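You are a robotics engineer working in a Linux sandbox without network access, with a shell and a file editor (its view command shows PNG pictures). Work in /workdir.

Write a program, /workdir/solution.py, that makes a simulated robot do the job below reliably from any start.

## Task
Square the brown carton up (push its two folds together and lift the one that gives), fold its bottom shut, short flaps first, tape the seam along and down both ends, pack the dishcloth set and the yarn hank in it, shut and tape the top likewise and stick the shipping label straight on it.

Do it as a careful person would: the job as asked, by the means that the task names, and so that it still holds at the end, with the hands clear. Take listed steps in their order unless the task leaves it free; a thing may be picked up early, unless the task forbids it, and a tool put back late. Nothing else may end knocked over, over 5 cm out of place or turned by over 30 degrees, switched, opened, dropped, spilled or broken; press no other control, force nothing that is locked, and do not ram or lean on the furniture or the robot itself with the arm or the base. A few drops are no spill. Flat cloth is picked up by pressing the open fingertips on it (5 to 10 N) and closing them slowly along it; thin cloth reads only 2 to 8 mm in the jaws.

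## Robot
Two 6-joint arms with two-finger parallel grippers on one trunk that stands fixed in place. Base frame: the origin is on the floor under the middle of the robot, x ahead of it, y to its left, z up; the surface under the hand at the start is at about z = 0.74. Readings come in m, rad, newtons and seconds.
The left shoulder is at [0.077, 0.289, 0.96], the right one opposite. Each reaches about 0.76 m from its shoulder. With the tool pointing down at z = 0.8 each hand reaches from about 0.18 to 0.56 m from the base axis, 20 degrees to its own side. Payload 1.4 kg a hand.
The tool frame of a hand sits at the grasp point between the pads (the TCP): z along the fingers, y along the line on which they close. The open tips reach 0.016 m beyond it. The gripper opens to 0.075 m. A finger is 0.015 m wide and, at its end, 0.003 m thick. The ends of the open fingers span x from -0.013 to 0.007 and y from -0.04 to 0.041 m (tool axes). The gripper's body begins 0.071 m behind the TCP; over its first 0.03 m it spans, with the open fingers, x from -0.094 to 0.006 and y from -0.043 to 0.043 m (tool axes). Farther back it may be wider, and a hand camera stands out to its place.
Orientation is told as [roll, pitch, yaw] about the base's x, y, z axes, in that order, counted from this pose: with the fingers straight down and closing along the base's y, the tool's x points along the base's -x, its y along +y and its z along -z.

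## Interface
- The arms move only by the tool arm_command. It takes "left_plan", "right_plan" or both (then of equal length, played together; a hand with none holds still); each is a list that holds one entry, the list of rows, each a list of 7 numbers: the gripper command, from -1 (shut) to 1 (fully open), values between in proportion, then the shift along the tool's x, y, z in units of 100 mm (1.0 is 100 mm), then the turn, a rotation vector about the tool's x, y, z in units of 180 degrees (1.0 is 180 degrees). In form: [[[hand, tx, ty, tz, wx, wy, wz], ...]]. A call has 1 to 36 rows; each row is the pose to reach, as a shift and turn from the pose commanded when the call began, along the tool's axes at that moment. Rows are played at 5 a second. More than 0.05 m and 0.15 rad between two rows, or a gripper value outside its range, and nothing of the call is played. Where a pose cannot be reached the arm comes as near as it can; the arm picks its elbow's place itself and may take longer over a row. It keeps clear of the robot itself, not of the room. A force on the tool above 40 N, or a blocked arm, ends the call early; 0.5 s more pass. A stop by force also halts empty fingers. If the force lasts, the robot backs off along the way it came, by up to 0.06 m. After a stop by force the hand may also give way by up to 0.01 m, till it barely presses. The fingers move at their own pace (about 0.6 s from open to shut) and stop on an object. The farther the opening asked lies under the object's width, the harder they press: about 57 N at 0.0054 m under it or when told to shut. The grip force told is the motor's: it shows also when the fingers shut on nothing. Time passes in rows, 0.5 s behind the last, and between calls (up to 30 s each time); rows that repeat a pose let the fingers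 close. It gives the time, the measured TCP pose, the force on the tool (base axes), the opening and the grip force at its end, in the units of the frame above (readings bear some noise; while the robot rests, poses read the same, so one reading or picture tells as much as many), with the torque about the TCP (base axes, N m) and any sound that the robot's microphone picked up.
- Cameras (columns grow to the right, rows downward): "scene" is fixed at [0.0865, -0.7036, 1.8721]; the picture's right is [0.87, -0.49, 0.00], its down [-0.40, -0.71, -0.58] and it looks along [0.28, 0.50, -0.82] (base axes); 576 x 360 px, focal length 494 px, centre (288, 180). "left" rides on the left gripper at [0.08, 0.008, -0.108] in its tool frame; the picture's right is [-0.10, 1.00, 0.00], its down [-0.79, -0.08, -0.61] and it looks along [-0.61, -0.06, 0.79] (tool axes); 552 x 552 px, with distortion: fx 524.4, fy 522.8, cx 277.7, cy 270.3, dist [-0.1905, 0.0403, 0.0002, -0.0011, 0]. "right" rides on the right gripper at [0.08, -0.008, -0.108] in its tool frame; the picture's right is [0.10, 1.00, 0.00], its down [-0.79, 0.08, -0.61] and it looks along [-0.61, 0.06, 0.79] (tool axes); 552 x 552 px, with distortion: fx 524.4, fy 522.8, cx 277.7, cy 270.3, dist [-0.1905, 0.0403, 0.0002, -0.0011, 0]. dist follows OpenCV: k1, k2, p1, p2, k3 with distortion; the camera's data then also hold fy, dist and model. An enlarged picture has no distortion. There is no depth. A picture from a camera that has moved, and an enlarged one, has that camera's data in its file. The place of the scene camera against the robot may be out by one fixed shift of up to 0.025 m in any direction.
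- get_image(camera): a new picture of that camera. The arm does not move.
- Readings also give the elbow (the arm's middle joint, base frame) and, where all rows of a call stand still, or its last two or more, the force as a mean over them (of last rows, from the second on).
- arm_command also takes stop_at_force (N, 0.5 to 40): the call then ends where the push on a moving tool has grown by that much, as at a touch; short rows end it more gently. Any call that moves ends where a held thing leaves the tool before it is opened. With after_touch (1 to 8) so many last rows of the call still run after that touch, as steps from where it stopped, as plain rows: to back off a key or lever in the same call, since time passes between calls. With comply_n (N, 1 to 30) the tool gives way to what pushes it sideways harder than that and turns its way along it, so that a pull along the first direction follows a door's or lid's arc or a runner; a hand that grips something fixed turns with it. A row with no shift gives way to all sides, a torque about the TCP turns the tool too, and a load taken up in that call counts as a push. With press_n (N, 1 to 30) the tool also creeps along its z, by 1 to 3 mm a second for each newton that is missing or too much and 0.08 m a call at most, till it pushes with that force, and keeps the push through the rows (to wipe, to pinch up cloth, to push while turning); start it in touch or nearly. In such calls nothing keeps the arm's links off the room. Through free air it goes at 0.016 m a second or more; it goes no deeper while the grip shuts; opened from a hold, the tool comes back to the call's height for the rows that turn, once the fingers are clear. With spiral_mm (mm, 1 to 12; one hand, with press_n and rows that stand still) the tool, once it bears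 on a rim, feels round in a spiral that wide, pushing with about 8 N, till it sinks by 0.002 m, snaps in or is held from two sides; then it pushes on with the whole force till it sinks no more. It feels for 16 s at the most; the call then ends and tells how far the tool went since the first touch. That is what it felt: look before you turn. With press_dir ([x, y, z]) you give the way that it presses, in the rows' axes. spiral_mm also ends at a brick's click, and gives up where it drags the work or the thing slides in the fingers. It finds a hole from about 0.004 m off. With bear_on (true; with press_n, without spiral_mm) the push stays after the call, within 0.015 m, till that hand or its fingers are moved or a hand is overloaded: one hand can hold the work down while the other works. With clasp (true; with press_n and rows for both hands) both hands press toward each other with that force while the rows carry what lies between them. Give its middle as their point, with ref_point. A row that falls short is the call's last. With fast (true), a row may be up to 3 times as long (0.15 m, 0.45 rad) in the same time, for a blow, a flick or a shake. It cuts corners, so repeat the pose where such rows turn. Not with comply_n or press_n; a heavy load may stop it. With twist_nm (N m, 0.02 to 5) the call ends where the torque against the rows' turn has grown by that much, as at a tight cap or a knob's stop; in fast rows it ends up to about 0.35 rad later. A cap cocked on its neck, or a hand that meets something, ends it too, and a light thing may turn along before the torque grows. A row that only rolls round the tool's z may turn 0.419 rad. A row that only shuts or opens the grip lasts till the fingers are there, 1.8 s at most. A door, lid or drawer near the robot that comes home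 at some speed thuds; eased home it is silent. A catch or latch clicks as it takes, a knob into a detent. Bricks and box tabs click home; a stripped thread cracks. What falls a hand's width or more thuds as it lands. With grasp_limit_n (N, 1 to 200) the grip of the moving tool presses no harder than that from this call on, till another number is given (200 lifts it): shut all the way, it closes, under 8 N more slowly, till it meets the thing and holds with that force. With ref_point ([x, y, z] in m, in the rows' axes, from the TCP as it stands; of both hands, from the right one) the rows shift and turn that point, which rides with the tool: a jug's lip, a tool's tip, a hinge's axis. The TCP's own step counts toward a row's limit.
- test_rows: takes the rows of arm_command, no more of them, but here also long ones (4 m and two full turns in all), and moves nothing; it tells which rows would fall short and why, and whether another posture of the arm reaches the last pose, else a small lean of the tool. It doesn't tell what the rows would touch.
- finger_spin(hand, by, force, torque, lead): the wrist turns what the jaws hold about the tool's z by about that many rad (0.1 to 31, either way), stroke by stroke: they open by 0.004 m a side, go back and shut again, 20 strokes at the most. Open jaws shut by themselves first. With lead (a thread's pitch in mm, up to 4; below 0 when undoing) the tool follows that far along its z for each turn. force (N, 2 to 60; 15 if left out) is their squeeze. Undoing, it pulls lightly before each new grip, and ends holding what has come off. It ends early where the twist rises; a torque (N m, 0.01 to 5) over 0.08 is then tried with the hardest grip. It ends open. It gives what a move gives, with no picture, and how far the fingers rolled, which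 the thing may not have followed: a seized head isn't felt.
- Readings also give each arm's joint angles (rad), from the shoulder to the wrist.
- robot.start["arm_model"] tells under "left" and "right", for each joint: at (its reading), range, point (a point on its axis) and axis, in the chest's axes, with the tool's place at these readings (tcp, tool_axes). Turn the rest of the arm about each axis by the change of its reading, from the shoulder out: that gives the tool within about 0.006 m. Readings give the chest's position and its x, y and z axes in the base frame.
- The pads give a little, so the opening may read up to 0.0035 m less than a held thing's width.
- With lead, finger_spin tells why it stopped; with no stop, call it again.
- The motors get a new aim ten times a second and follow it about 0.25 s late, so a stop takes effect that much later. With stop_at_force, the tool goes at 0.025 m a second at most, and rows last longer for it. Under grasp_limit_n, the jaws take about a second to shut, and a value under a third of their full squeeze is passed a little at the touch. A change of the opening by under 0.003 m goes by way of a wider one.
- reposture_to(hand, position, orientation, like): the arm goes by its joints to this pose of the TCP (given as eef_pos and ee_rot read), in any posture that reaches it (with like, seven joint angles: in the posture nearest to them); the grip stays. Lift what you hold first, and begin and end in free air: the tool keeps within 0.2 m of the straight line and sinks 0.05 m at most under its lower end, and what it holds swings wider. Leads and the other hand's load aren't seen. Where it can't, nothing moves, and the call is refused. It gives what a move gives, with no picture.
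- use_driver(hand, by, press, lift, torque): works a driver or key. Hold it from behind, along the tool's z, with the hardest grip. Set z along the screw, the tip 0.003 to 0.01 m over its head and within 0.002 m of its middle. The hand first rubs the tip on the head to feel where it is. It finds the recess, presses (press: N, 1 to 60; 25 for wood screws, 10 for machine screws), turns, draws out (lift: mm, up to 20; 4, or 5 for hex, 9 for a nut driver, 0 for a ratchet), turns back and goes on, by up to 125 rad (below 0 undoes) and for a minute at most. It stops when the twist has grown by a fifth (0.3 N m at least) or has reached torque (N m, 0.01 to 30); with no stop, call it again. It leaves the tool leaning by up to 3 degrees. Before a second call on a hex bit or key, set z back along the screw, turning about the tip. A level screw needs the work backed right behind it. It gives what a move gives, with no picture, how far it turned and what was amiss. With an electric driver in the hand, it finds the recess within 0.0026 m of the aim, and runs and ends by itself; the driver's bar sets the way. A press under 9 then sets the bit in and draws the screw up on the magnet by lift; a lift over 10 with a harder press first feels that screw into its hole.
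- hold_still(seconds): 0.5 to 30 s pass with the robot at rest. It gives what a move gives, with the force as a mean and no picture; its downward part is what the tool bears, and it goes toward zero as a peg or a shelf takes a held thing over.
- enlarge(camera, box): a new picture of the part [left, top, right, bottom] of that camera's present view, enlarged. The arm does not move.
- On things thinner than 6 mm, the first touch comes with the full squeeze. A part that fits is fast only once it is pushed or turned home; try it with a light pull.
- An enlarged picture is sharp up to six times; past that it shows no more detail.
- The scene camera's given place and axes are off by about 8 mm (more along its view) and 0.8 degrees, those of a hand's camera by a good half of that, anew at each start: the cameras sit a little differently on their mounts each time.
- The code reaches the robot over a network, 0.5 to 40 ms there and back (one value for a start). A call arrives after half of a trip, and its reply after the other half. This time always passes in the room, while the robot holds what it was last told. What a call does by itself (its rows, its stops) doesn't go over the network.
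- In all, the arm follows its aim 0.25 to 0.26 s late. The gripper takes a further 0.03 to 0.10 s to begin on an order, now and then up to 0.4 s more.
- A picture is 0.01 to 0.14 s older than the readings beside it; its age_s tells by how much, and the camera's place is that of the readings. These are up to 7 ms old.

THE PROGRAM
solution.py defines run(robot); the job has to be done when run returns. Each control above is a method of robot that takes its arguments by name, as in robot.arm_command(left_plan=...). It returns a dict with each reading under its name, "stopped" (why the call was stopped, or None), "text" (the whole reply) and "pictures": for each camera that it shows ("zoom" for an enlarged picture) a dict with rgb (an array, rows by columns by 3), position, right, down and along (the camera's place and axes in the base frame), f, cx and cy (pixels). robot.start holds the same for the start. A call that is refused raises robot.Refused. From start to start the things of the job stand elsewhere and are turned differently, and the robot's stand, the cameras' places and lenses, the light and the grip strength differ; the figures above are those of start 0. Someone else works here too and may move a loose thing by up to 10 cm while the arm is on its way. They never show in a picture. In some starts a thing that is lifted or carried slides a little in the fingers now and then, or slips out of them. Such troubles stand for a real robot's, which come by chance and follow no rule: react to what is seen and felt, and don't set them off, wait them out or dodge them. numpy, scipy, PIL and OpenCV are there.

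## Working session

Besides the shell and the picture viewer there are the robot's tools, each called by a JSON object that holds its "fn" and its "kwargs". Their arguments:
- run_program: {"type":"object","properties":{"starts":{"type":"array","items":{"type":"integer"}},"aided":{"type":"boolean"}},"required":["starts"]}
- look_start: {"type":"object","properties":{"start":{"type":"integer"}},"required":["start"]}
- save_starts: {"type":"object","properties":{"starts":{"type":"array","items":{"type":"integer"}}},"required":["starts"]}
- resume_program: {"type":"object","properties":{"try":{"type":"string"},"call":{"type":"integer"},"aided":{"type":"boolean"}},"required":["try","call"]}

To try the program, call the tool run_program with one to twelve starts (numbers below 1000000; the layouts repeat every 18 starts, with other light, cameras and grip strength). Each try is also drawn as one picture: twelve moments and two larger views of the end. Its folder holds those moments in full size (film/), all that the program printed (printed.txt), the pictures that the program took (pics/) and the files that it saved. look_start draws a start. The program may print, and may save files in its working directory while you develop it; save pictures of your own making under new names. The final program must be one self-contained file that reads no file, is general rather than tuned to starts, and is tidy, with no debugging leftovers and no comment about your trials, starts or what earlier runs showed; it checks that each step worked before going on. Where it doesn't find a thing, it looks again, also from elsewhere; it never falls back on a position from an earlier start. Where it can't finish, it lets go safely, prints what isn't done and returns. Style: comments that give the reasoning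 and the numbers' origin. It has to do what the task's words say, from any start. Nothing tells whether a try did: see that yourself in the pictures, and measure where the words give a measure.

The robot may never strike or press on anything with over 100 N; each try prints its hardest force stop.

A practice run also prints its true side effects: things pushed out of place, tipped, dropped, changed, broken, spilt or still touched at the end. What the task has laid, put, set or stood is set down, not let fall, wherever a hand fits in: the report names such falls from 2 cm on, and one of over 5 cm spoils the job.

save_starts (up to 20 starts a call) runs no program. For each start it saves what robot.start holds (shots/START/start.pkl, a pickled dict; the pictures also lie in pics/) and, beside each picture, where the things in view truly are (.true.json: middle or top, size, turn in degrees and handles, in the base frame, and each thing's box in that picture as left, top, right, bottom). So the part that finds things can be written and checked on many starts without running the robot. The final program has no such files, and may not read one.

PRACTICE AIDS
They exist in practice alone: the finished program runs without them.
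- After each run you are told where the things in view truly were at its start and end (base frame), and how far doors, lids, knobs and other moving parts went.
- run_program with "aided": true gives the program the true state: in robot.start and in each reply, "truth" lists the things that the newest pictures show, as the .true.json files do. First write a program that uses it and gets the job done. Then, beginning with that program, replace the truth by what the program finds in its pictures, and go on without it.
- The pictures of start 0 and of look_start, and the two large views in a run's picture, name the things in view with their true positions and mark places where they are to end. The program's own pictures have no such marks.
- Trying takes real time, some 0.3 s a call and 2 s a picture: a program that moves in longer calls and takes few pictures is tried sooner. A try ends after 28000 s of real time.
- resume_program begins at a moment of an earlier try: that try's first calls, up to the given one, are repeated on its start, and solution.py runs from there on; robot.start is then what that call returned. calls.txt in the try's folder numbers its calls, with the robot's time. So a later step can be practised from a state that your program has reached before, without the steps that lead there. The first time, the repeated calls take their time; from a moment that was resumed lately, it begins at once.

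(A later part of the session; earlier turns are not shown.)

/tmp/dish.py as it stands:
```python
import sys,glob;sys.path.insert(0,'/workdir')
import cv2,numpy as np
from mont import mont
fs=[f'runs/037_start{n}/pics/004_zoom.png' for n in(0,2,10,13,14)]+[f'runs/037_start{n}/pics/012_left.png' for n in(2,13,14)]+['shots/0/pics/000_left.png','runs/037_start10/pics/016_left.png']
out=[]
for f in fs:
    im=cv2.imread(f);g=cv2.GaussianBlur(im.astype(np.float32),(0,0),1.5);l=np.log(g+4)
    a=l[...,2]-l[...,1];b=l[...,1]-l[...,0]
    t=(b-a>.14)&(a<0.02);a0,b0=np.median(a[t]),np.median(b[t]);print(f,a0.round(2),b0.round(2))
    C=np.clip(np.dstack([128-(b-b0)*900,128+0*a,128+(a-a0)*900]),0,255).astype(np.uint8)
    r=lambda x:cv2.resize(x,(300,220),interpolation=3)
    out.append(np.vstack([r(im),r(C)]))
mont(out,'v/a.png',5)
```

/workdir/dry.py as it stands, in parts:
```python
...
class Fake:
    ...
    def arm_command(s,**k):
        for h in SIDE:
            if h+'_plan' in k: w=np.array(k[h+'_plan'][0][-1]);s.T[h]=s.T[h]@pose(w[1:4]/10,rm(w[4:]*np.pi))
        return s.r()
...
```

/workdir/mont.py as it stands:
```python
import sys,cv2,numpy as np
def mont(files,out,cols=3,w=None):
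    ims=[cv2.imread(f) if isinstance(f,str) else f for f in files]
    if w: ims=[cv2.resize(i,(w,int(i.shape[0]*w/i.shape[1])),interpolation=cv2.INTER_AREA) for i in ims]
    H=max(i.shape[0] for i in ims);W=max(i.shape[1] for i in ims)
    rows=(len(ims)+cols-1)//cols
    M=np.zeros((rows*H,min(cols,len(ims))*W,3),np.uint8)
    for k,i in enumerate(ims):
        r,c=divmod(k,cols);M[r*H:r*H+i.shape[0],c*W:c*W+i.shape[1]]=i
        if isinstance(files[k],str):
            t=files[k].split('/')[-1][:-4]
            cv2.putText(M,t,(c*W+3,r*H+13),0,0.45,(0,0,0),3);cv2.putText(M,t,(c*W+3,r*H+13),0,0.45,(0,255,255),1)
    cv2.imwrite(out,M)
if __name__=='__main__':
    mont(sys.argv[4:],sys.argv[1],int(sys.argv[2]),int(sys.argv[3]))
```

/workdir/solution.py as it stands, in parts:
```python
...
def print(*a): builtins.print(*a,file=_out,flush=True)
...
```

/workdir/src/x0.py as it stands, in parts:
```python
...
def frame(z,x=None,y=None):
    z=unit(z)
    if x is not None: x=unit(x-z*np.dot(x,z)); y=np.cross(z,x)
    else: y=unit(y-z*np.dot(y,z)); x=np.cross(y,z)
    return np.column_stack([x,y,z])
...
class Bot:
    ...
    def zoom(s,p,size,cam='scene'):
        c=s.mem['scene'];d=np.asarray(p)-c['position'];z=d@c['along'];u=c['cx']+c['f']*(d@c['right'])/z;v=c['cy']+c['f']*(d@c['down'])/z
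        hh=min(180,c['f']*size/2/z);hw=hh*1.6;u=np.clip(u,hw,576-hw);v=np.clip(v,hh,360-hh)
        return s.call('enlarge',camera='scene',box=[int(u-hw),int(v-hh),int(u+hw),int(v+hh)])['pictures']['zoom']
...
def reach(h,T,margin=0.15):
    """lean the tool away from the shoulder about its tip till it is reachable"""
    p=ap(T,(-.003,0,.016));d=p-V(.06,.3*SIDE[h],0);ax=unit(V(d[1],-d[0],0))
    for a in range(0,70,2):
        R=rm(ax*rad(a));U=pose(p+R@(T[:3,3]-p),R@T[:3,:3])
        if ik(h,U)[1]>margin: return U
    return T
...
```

View /workdir/v/a.png

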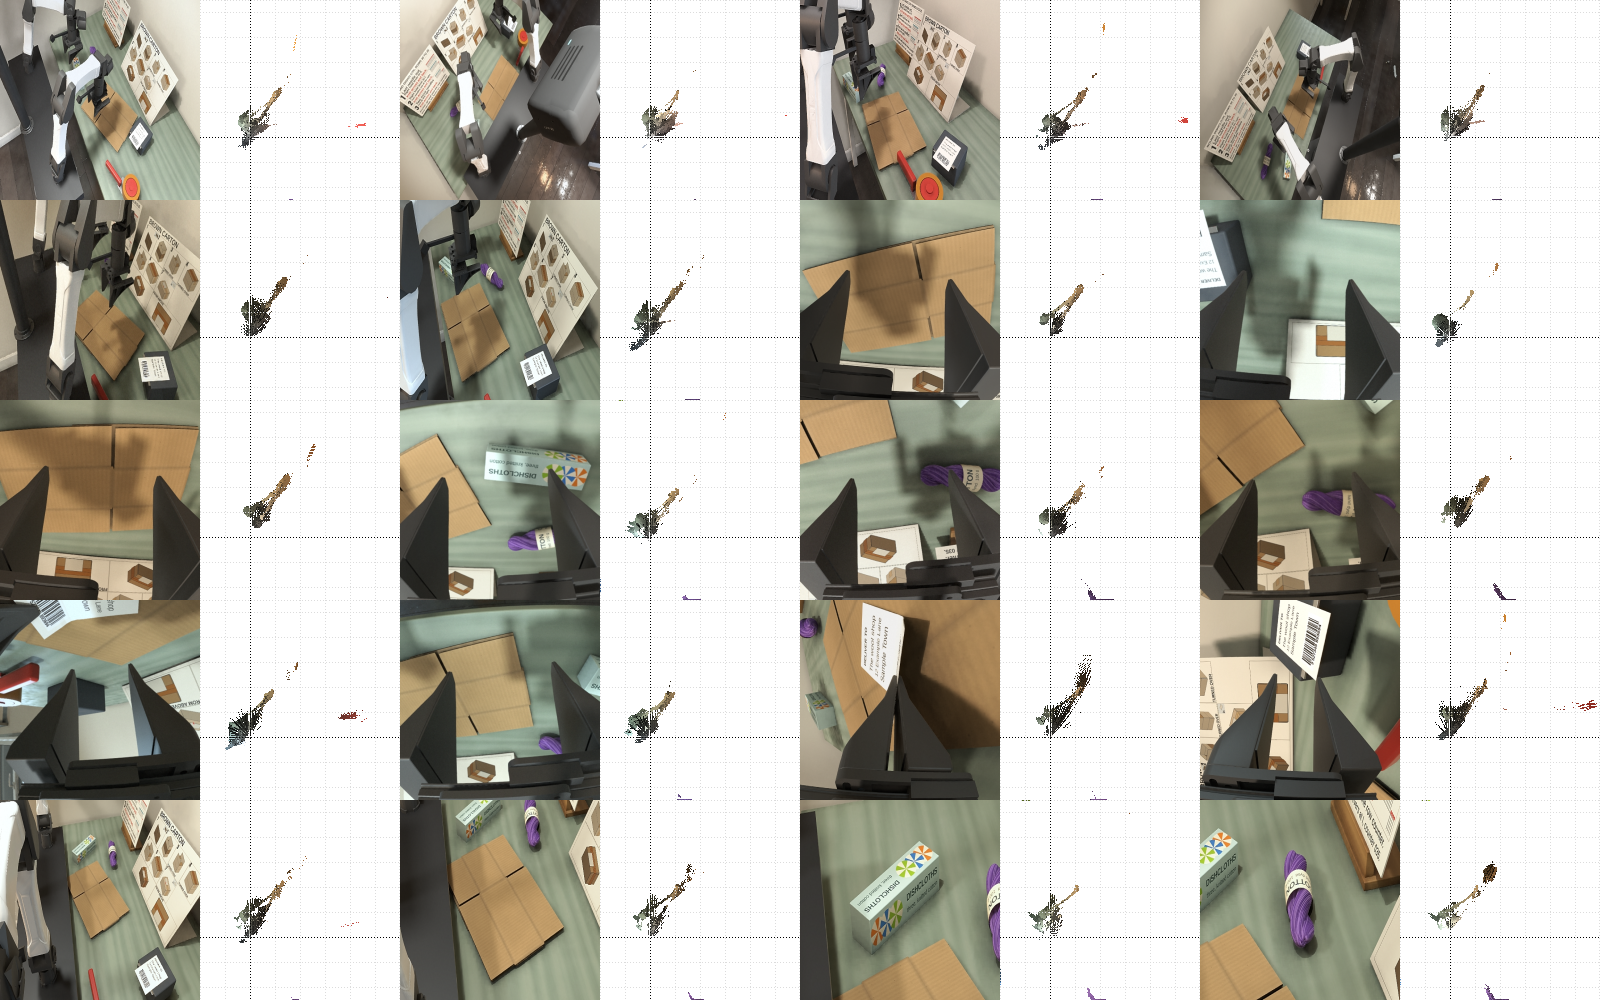

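```bash
cd /workdir && rm -f v/a.png; sed -i "s#,'runs/037_start10/pics/016_left.png'##" /tmp/dish.py && python3 /tmp/dish.py >/dev/null
```

```text
(no output)
```

View /workdir/v/a.png

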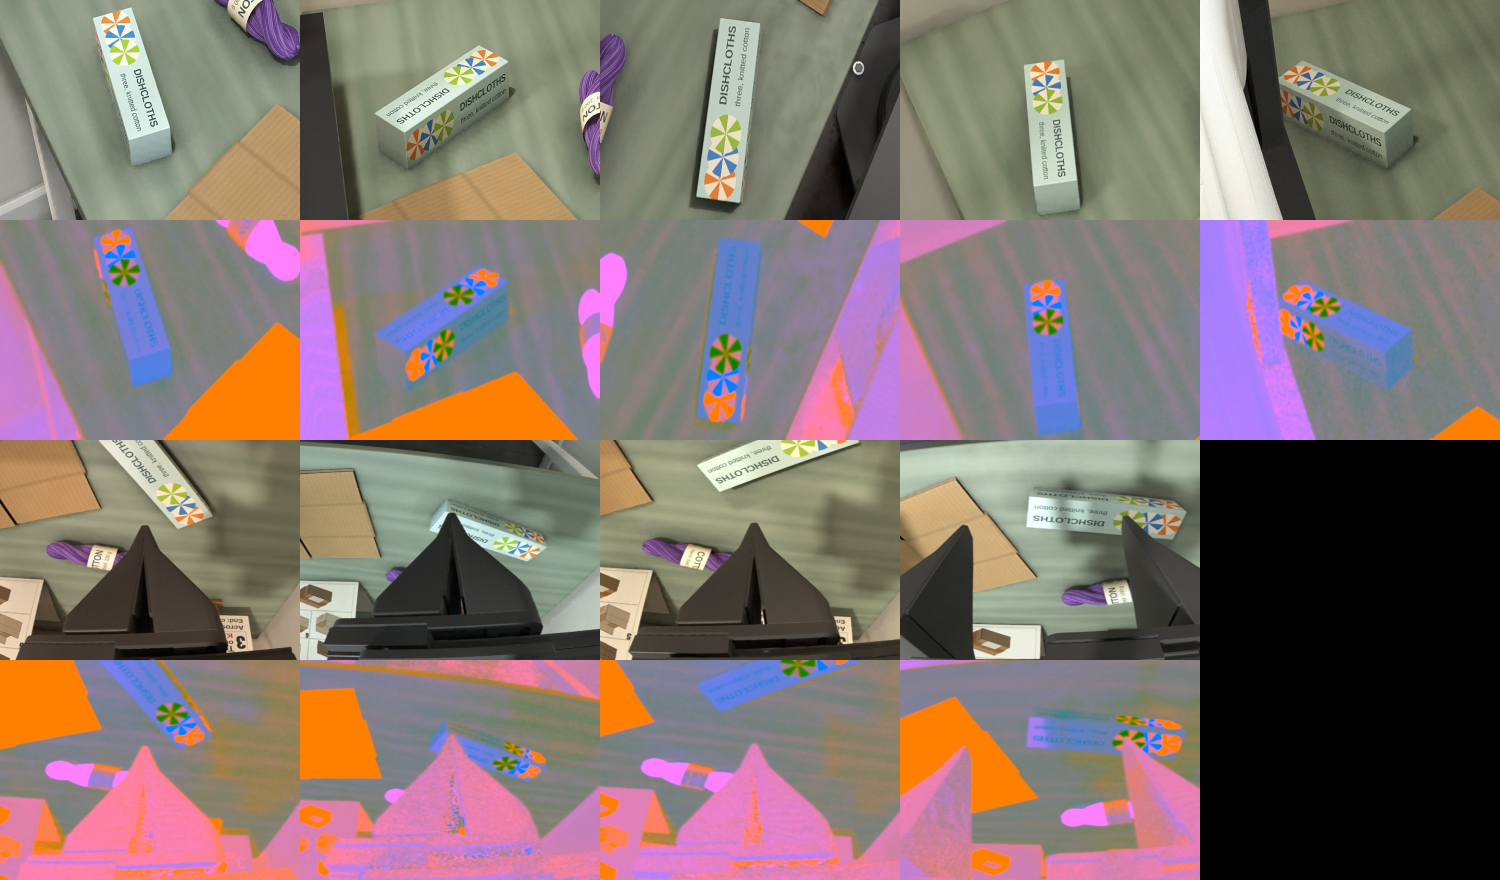

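```bash
cd /workdir && rm -f v/a.png; python3 mont.py v/a.png 3 480 $(ls runs/031_start4/pics/*_left.png | tail -1) $(ls runs/031_start4/pics/*zoom.png | sed -n '1p;3p') $(ls runs/035_start4/pics/*zoom.png | sed -n '2p;3p') runs/037_start2/pics/008_right.png; cat runs/035_start4/pics/$(ls runs/035_start4/pics | grep zoom.json | head -1); python3 -c "
import cv2,glob
for f in glob.glob('runs/03[57]_start[24]/pics/*zoom.png')[:3]: print(cv2.imread(f).shape)"
```

```text
{"position": [0.3238, 0.2699, 1.8034], "right": [-0.8645, -0.5026, 0.0], "down": [-0.4956, 0.8524, -0.1666], "along": [0.0837, -0.144, -0.986], "f": 714.1, "cx": 224.3, "cy": 285.2, "age_s": 0.112}(360, 576, 3)
(360, 576, 3)
(360, 576, 3)
```

View /workdir/v/a.png

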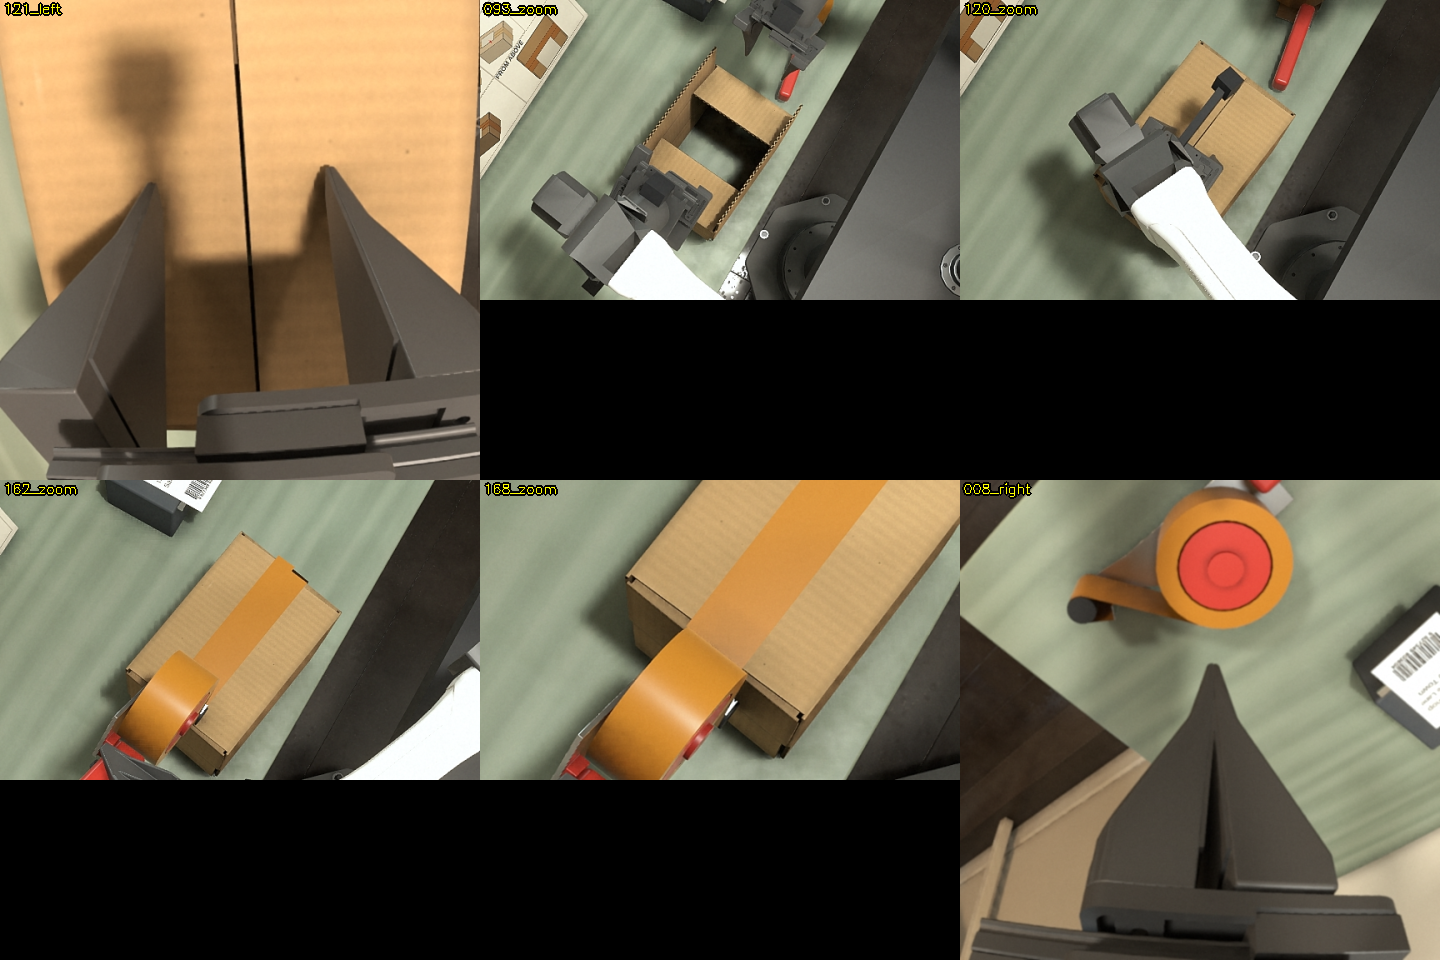

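```bash
cd /workdir && python3 - <<'E'
import pickle
for n in (0,3,9,14):
    s=pickle.load(open(f'shots/{n}/start.pkl','rb'));print(s['chest position'],s['chest axes'],s['left_eef_pos'],s['right_eef_pos'])
print(s.keys(),s['pictures']['left'].keys(),type(s['pictures']['left']['position']))
E
cat > src/1_geometry.py <<'E'
"""Make up a flat carton, tape its bottom, pack it, tape its top and label it.

Lengths are in metres and forces in newtons. Joint angles are in radians, all
other angles in degrees. A pose is a 4 x 4 matrix in the base frame.
"""
from dataclasses import dataclass
from itertools import product

import cv2
import numpy as np
from scipy.optimize import minimize
from scipy.spatial.transform import Rotation

LEFT, RIGHT = "left", "right"
SIDE = {LEFT: 1, RIGHT: -1}
TABLE = 0.74
WIDE = 0.075  # the jaws' full opening


class Setback(Exception):
    """A step did not have the effect that it should have had."""


# ------------------------------------------------------------------ geometry

def at(x=0.0, y=0.0, z=0.0):
    pose = np.eye(4)
    pose[:3, 3] = x, y, z
    return pose


def about(axis, degrees):
    """A turn about a coordinate axis; an array of angles gives a stack."""
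    angle = np.radians(degrees)
    pose = np.zeros(angle.shape + (4, 4)) + np.eye(4)
    i, j = (axis + 1) % 3, (axis + 2) % 3
    pose[..., i, i] = pose[..., j, j] = np.cos(angle)
    pose[..., j, i] = np.sin(angle)
    pose[..., i, j] = -np.sin(angle)
    return pose


def rx(degrees):
    return about(0, degrees)


def ry(degrees):
    return about(1, degrees)


def rz(degrees):
    return about(2, degrees)


inverse = np.linalg.inv


def length(vectors):
    return np.linalg.norm(vectors, axis=-1)


def apply(pose, points):
    return np.asarray(points, float) @ pose[:3, :3].T + pose[:3, 3]


def on_table(x, y, yaw=0.0):
    return at(x, y, TABLE) @ rz(yaw)


def yaw_of(pose):
    return np.degrees(np.arctan2(pose[1, 0], pose[0, 0]))


def wrap(degrees, period=360):
    return (degrees + period / 2) % period - period / 2


def apart(a, b):
    return length(a[:3, 3] - b[:3, 3])


def turn_between(a, b):
    """The rotation vector (rad) from pose a to pose b, in a's axes."""
    return Rotation.from_matrix(a[:3, :3].T @ b[:3, :3]).as_rotvec()


def blend(a, b, share):
    pose = a + share * (b - a)
    step = Rotation.from_rotvec(share * turn_between(a, b))
    pose[:3, :3] = a[:3, :3] @ step.as_matrix()
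    return pose


def corners(xs, ys, zs):
    return np.array(list(product(xs, ys, zs)), float)


DOWN = np.diag([-1.0, 1.0, -1.0, 1.0])  # the tool at roll = pitch = yaw = 0
TIP = np.array([-0.003, 0.0, 0.016])  # the middle of the fingers' ends


def tool_at(x, y, z, heading=0.0, lean=0.0, roll=0.0, spin=0.0):
    """The TCP's pose. From straight down, the fingers lean to point toward
    the heading, roll to point to its left, and spin about their own axis."""
    return at(x, y, z) @ rz(heading) @ ry(-lean) @ rx(roll) @ rz(spin) @ DOWN


def tips_at(*place, **angles):
    """As tool_at, but it is the fingers' ends that come to the place."""
    return tool_at(*place, **angles) @ at(*-TIP)


def from_end(hand, x, out, z, slant, lean=0.0, camera=1):
    """Fingers that come in from the hand's own end of the carton, slanted
    inward and closing across it, with their ends `out` from its middle. The
    hand's camera is on the inner side (1) or the outer one (-1)."""
    side = SIDE[hand]
    return tips_at(x, side * out, z, lean=lean, roll=-side * slant,
                   spin=90 * side * camera)


# ------------------------------------------------------------- the arm model

# Link lengths and joint ranges are those of robot.start["arm_model"].
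LOWEST = np.array([-2.583, -1.536, 0.035, -1.536, 0.035, -2.059])
HIGHEST = np.array([3.019, 2.059, 3.054, 1.536, 3.107, 2.059])
UPPER_ARM, FOREARM, FOREARM_RISE, WRIST = 0.264, 0.245, 0.06, 0.074
SHOULDER_OUT = 0.02
WRIST_TO_TCP = np.array([0.044, 0.0, 0.1663])
# Measured: torque over deflection (N m / rad), and how far friction makes a
# moving joint trail its aim (rad).
STIFFNESS = np.array([80.0, 80.0, 80.0, 14.0, 12.0, 10.0])
TRAIL = np.array([0.006, 0.011, 0.010, 0.007, 0.009, 0.009])


def mount(hand):
    return np.array([0.06, 0.3 * SIDE[hand], 0.96])


def bearing(hand, point):
    """The direction from an arm's mount to a point."""
    x, y = point[:2] - mount(hand)[:2]
    return np.degrees(np.arctan2(y, x))


def links(hand, joints):
    """The poses of upper arm, forearm, wrist and tool."""
    side, q = SIDE[hand], np.degrees(np.moveaxis(joints, -1, 0))
    upper = at(*mount(hand)) @ rz(-side * q[0]) @ at(SHOULDER_OUT) @ ry(q[1])
    fore = upper @ at(z=UPPER_ARM) @ ry(q[2] - 90)
    wrist = fore @ at(FOREARM, 0, FOREARM_RISE) @ ry(q[3])
    tool = (wrist @ at(WRIST) @ rz(side * (q[4] - 90)) @ rx(-side * q[5])
            @ ry(90) @ at(*WRIST_TO_TCP))
    return upper, fore, wrist, tool


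def tool_of(hand, joints):
    return links(hand, joints)[3]


def joints_of(hand, poses):
    """The joint angles for poses, and how far (rad) they stay from the limits
    of range and reach; that is negative for a pose out of reach."""
    side, poses = SIDE[hand], np.asarray(poses)
    centre = poses[..., :3, 3] - poses[..., :3, :3] @ WRIST_TO_TCP
    x, y, z = np.moveaxis(centre - mount(hand), -1, 0)
    swing = np.arctan2(y, x)
    rest = rz(-np.degrees(swing)) @ poses @ ry(-90)
    pitch = np.arctan2(-rest[..., 2, 0], rest[..., 0, 0])
    yaw = np.arcsin(np.clip(rest[..., 1, 0], -1, 1))
    roll = np.arctan2(-rest[..., 1, 2], rest[..., 1, 1])
    out = np.hypot(x, y) - SHOULDER_OUT - WRIST * np.cos(pitch)
    up = z + WRIST * np.sin(pitch)
    a, b, span = UPPER_ARM, np.hypot(FOREARM, FOREARM_RISE), np.hypot(out, up)
    bend = np.arccos(np.clip((span**2 - a**2 - b**2) / (2 * a * b), -1, 1))
    shoulder = (np.arctan2(out, up)
                - np.arctan2(b * np.sin(bend), a + b * np.cos(bend)))
    elbow = bend + np.arctan2(FOREARM_RISE, FOREARM)
    joints = np.stack([-side * swing, shoulder, elbow,
                       pitch - shoulder - elbow + np.pi / 2,
                       np.pi / 2 + side * yaw, -side * roll], -1)
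    spare = np.minimum(joints - LOWEST, HIGHEST - joints).min(-1)
    return joints, np.minimum(spare, 10 * (a + b - span))


def torques(hand, joints, point, force):
    """The joint torques with which a point of the tool exerts a force."""
    nudge = 1e-5
    tools = tool_of(hand, joints + nudge * np.eye(7, 6))
    places = (tools @ np.append(point, 1))[:, :3]
    return (places[:6] - places[6]) @ force / nudge


# The arm's bulk as balls (x, y, z, radius) on its links, from the gripper's
# given spans and from pictures of the arm. A finger is a wedge.
UPPER_ARM_BALLS = [(0, 0, z, 0.045) for z in (0.1, 0.155, 0.21, 0.264)]
FOREARM_BALLS = [(x, 0, 0.06, 0.04) for x in (0.03, 0.085, 0.14, 0.195, 0.245)]
WRIST_BALLS = [(0.03, 0, 0.04, 0.035), (0.074, 0, 0.06, 0.04)]
PALM_BALLS = (
    [(x, y, -0.088, 0.017) for x in (-0.012, -0.076) for y in (-0.03, 0, 0.03)]
    + [(-0.044, 0, z, 0.033) for z in (-0.115, -0.145, -0.175)]
    + [(0.015, 0, -0.11, 0.008), (0.045, 0, -0.11, 0.008),
       (0.08, 0, -0.11, 0.02)])
FINGER_BALLS = np.array(
    [(-0.003, 0.002, 0.012, 0.004), (-0.006, 0.002, -0.005, 0.006)]
    + [(x, 0.005, -0.028, 0.008) for x in (-0.003, -0.022)]
    + [(x, 0.01, -0.05, 0.011) for x in (-0.005, -0.028, -0.05)]
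    + [(x, 0.016, -0.07, 0.014) for x in (-0.008, -0.033, -0.058, -0.082)])


def hand_balls(opening):
    finger = FINGER_BALLS + (0, opening / 2, 0, 0)
    return np.vstack([finger, finger * (1, -1, 1, 1), PALM_BALLS])


def place_balls(poses, balls):
    """Balls given in a frame, at each of that frame's poses."""
    balls = np.asarray(balls, float)
    points = np.column_stack([balls[:, :3], np.ones(len(balls))])
    placed = points @ np.swapaxes(poses, -1, -2)
    placed[..., 3] = balls[:, 3]
    return placed


@dataclass
class Block:
    """A box in a frame of its own, between two opposite corners."""
    frame: np.ndarray
    low: tuple
    high: tuple

    def distance(self, points):
        """How far points are outside of it (negative inside)."""
        local = apply(inverse(self.frame), points)
        beyond = np.maximum(self.low - local, local - self.high)
        return length(np.maximum(beyond, 0)) + np.minimum(beyond.max(-1), 0)

    def gap(self, balls):
        return (self.distance(balls[..., :3]) - balls[..., 3]).min(-1)


def gap_between(balls, others):
    spans = length(balls[..., :, None, :3] - others[..., None, :, :3])
    return (spans - balls[..., :, None, 3] - others[..., None, :, 3]).min((-2, -1))


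E
cat > src/2_arms.py <<'E'
# -------------------------------------------------------------------- motion

ROWS_PER_SECOND, ROWS_PER_CALL = 5, 36
ROW_SHIFT, ROW_TURN = 0.047, 0.14  # just inside what one row may do
AIR = 0.03  # kept round a travelling arm: it covers sag and cut corners


@dataclass
class Load:
    """What a hand holds, in the tool's axes."""
    balls: tuple = ()
    weight: float = 0.0
    middle: tuple = (0.0, 0.0, 0.0)
    contact: tuple = (0.0, 0.0, 0.0)  # where the hand's push acts


class Arms:
    """Moves the arms. They are soft, so a push is had by commanding each
    joint as far beyond its aim as the torque for that push deflects it."""

    def __init__(self, robot):
        self.robot, self.reply = robot, robot.start
        self.aim = {hand: self.pose(hand) for hand in SIDE}
        self.sent = dict(self.aim)
        self.unsure = set(SIDE)  # hands whose commanded pose is only guessed
        self.push = {hand: np.zeros(3) for hand in SIDE}
        self.sense = {hand: np.zeros(6) for hand in SIDE}
        self.jaws = {hand: WIDE for hand in SIDE}
        self.load = {hand: Load() for hand in SIDE}
        self.heard = ""
        self.room = {
            "table": Block(at(), (-1, -2, 0), (2, 2, TABLE)),
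            # The beam under the arms, as test_rows keeps the hands off it.
            "stand": Block(at(), (-0.3, -0.5, 0), (0.145, 0.5, 0.9)),
            "mast": Block(at(), (-0.3, -0.1, 0), (0.03, 0.1, 2)),
            **{hand + " mount": Block(at(*mount(hand)), (-0.05, -0.05, -0.1),
                                      (0.06, 0.05, 0.05)) for hand in SIDE}}

    # ---- readings

    def pose(self, hand):
        roll, pitch, yaw = np.degrees(self.reply[hand + "_ee_rot"])
        return (at(*self.reply[hand + "_eef_pos"])
                @ rz(yaw) @ ry(pitch) @ rx(roll) @ DOWN)

    def tips(self, hand, frame=at()):
        """Where the fingers' ends are, in a frame."""
        return apply(inverse(frame) @ self.pose(hand), TIP)

    def opening(self, hand):
        return self.reply[hand + "_gripper_width"]

    def joints(self, hand):
        return joints_of(hand, self.aim[hand])[0]

    # ---- straight moves

    def move(self, paths=None, push=None, jaws=None, speed=0.12, dwell=0.0):
        """Take hands along poses (as many for one as for the other) while
        their pushes change to the given ones. A hand that moves and is given
        no push ends with none."""
        paths, push, jaws = dict(paths or {}), dict(push or {}), jaws or {}
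        self.jaws.update(jaws)
        for hand in {*push, *jaws} - set(paths):
            paths[hand] = self.aim[hand]
            push.setdefault(hand, self.push[hand])
        count = max(np.size(path) // 16 for path in paths.values())
        stops = {hand: zip(np.broadcast_to(path, (count, 4, 4)).copy(),
                           np.zeros((count, 3)) + push.get(hand, 0.0))
                 for hand, path in paths.items()}
        rows = [{hand: (self.aim[hand], self.push[hand]) for hand in paths}]
        for _ in range(count):
            goal = {hand: next(stops[hand]) for hand in paths}
            rows += self._subdivide(rows[-1], goal, speed)
        rows += rows[-1:] * round(dwell * ROWS_PER_SECOND)
        commands = [{hand: self.sent[hand] for hand in paths}]
        for row in rows[1:]:
            last = commands[-1]
            goal = {hand: self._command(hand, *row[hand]) for hand in paths}
            steps = 1 + int(max(
                max(apart(last[h], goal[h]) / ROW_SHIFT,
                    length(turn_between(last[h], goal[h])) / ROW_TURN)
                for h in paths))
            commands += [{h: blend(last[h], goal[h], (i + 1) / steps)
                          for h in paths} for i in range(steps)]
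        for first in range(1, len(commands), ROWS_PER_CALL):
            self._play(commands[first:first + ROWS_PER_CALL])

    @staticmethod
    def _subdivide(start, goal, speed):
        """Rows that keep to the speed, to 0.12 rad and to 3 N a row."""
        ends = {hand: start[hand] + goal[hand] for hand in goal}
        steps = 1 + int(max(
            max(apart(a, b) * ROWS_PER_SECOND / speed,
                length(turn_between(a, b)) / 0.12, length(g - f) / 3)
            for a, f, b, g in ends.values()))
        return [{hand: (blend(a, b, share), f + share * (g - f))
                 for hand, (a, f, b, g) in ends.items()}
                for share in np.arange(1, steps + 1) / steps]

    def _command(self, hand, pose, push):
        """The pose to command so that the hand gets to `pose` and pushes."""
        joints, load = joints_of(hand, pose)[0], self.load[hand]
        moved = (joints - self.joints(hand)) / TRAIL
        self.sense[hand] = np.clip(self.sense[hand] + 1.5 * moved, -1, 1)
        self.aim[hand], self.push[hand] = pose, push
        torque = (torques(hand, joints, load.contact, push)
                  + torques(hand, joints, load.middle, (0, 0, load.weight)))
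        joints = joints + TRAIL * self.sense[hand] + torque / STIFFNESS
        return tool_of(hand, np.clip(joints, LOWEST + 0.003, HIGHEST - 0.003))

    def _play(self, commands):
        plans = {}
        for hand in commands[0]:
            start, grip = self.sent[hand], 2 * self.jaws[hand] / WIDE - 1
            plans[hand + "_plan"] = [[
                np.r_[grip, 10 * (inverse(start) @ row[hand])[:3, 3],
                      turn_between(start, row[hand]) / np.pi].tolist()
                for row in commands]]
        self.reply = self.robot.arm_command(**plans)
        self.sent.update(commands[-1])
        self.heard += str(self.reply.get("heard", ""))
        for hand in commands[0]:
            short = f"{hand} hand out of reach" in self.reply["text"]
            if short or self.reply["stopped"]:
                self.unsure.add(hand)
            if self.reply["stopped"]:
                self.aim[hand] = self.sent[hand] = self.pose(hand)
                self.push[hand] = np.zeros(3)
        if self.reply["stopped"]:
            raise Setback(self.reply["stopped"])

    def _anchor(self, hand):
        """Rows count from the commanded pose, which no reading tells. Only
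        reposture_to sets it outright, so it is sent where the hand is."""
        pose = self.pose(hand)
        try:
            self.reply = self.robot.reposture_to(
                hand=hand, position=list(self.reply[hand + "_eef_pos"]),
                orientation=list(self.reply[hand + "_ee_rot"]),
                like=list(self.reply[hand + "_joint angles"]))
        except self.robot.Refused:
            return
        self.aim[hand] = self.sent[hand] = pose
        self.unsure.discard(hand)

    # ---- keeping clear

    def bulk(self, hand, joints=None, opening=None):
        """The balls of an arm and its load, for one posture or many."""
        frames = links(hand, self.joints(hand) if joints is None else joints)
        held = [*hand_balls(self.jaws[hand] if opening is None else opening),
                *self.load[hand].balls]
        parts = UPPER_ARM_BALLS, FOREARM_BALLS, WRIST_BALLS, held
        return np.concatenate(list(map(place_balls, frames, parts)), -2)

    def gaps(self, hand, joints, opening=None, touching=()):
        """The air between an arm and each obstacle, the other arm included,
        save for those that it is meant to touch."""
        balls = self.bulk(hand, joints, opening)
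        gaps = [block.gap(balls) for name, block in self.room.items()
                if name not in touching]
        if "arm" not in touching:
            other = RIGHT if hand == LEFT else LEFT
            gaps.append(gap_between(balls, self.bulk(other)))
        return np.stack(gaps, -1)

    def ease(self, hand, poses, opening=None, touching=()):
        """How easily an arm takes all of these poses: 1 with 0.3 rad in every
        joint and 0.03 m of air to spare, below 0 if it cannot take them."""
        joints, spare = joints_of(hand, poses)
        ease = min(spare.min() / 0.3, 1)
        if ease < -1:
            return ease - 10
        return min(ease, self.gaps(hand, joints, opening, touching).min() / AIR)

    def choose(self, hand, options, poses_of, opening=None, touching=(),
               cost=lambda *option: 0.0):
        """The option (a tuple) whose poses come easiest, less their cost."""
        def merit(option):
            poses = poses_of(*option)
            return self.ease(hand, poses, opening, touching) - cost(*option)
        return max(options, key=merit)

    def travel(self, hand, pose, opening=None):
        """Go to a pose through free air, by the joints and round obstacles."""
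        if hand in self.unsure:
            self._anchor(hand)
        opening = self.jaws[hand] if opening is None else opening
        goal = np.clip(joints_of(hand, pose)[0], LOWEST, HIGHEST)
        route = self._route(hand, goal, max(opening, self.jaws[hand]))
        self.move({hand: tool_of(hand, route)}, jaws={hand: opening}, speed=0.22)

    def _route(self, hand, goal, opening):
        """The straight way if it is clear; else a detour, found by moving two
        waypoints about at random and keeping what improves it."""
        start = self.joints(hand)
        air = np.minimum(self.gaps(hand, np.array([start, goal]), opening), AIR)
        stride = np.array([0.08, 0.08, 0.08, 0.11, 0.11, 0.11])  # rad a row

        def rate(waypoints):
            stops = [start, *waypoints, goal]
            route = np.vstack([
                np.linspace(a, b, 2 + int(length((b - a) / stride)))[1:]
                for a, b in zip(stops, stops[1:])])
            # Where it is tight at an end, the air asked for grows from there.
            grown = 0.004 * np.arange(len(route))[:, None]
            asked = np.minimum(air[0] + grown, air[1] + grown[::-1])
            lack = np.minimum(asked, AIR) - self.gaps(hand, route, opening)
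            lack = max(lack.max() - 0.002, 0)
            way = length(np.diff(stops, axis=0) / stride).sum()
            return 5000 * lack + way, lack, route

        _, lack, route = rate([])
        if not lack:
            return route
        waypoints = np.linspace(start, goal, 4)[1:3]
        best, chance = rate(waypoints), np.random.default_rng(0)
        for count in range(600):
            if count > 150 and not best[1]:
                break
            change = chance.normal(size=(chance.integers(1, 3), 6))
            change *= chance.choice([0.1, 0.3, 0.6]) * (chance.random(6) < 0.6)
            trial = np.clip(waypoints + change, ROAM_LOW, ROAM_HIGH)
            rated = rate(trial)
            if rated[0] < best[0]:
                best, waypoints = rated, trial
        return best[2]


# Detours stay in front of the robot, the only part of the room that is seen.
ROAM_LOW = np.array([-1.3, -0.6, 0.5, -1.45, 0.15, -2.0])
ROAM_HIGH = np.array([1.3, 1.4, 2.8, 1.45, 3.0, 2.0])


E
python3 - <<'E'
import pickle
L=pickle.load(open('/workdir/runs/035_start4/log.pkl','rb'))
for n,r,c in L:
    for k in r:
        if 'heard' in k or 'sound' in k: print(n,repr(k),repr(r[k]))
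E
```

```text
[0.0001, -0.0001, 0.9601] [[1.0, 0.0, 0.0], [0.0, 1.0, 0.0], [0.0, 0.0, 1.0]] [0.3147, 0.1084, 0.991] [0.3497, -0.1829, 0.9562]
[0.0001, -0.0001, 0.9601] [[1.0, 0.0, 0.0], [0.0, 1.0, 0.0], [0.0, 0.0, 1.0]] [0.315, 0.1055, 0.9562] [0.4, -0.3027, 0.9534]
[-0.0, 0.0002, 0.9601] [[1.0, 0.0, 0.0], [0.0, 1.0, 0.0], [0.0, 0.0, 1.0]] [0.307, 0.2485, 0.9565] [0.2689, -0.0511, 0.9565]
[0.0, 0.0001, 0.96] [[1.0, 0.0, 0.0], [0.0, 1.0, 0.0], [0.0, 0.0, 1.0]] [0.3448, 0.1921, 0.9559] [0.3172, -0.1018, 0.9555]
dict_keys(['stopped', 'text', 't', 'left_eef_pos', 'left_ee_rot', 'left_force', 'left_moment', 'left_gripper_width', 'left_grip_force', 'left_joint angles', 'left_elbow', 'right_eef_pos', 'right_ee_rot', 'right_force', 'right_moment', 'right_gripper_width', 'right_grip_force', 'right_joint angles', 'right_elbow', 'chest position', 'chest axes', 'pictures', 'arm_model']) dict_keys(['position', 'right', 'down', 'along', 'f', 'cx', 'cy', 'fy', 'dist', 'model', 'age_s', 'rgb']) <class 'numpy.ndarray'>
114 'heard' 'rip'
116 'heard' 'rip'
117 'heard' 'rip'
123 'heard' 'rip, rip, rip'
124 'heard' 'rip, rip, rip, rip'
137 'heard' 'snap'
```

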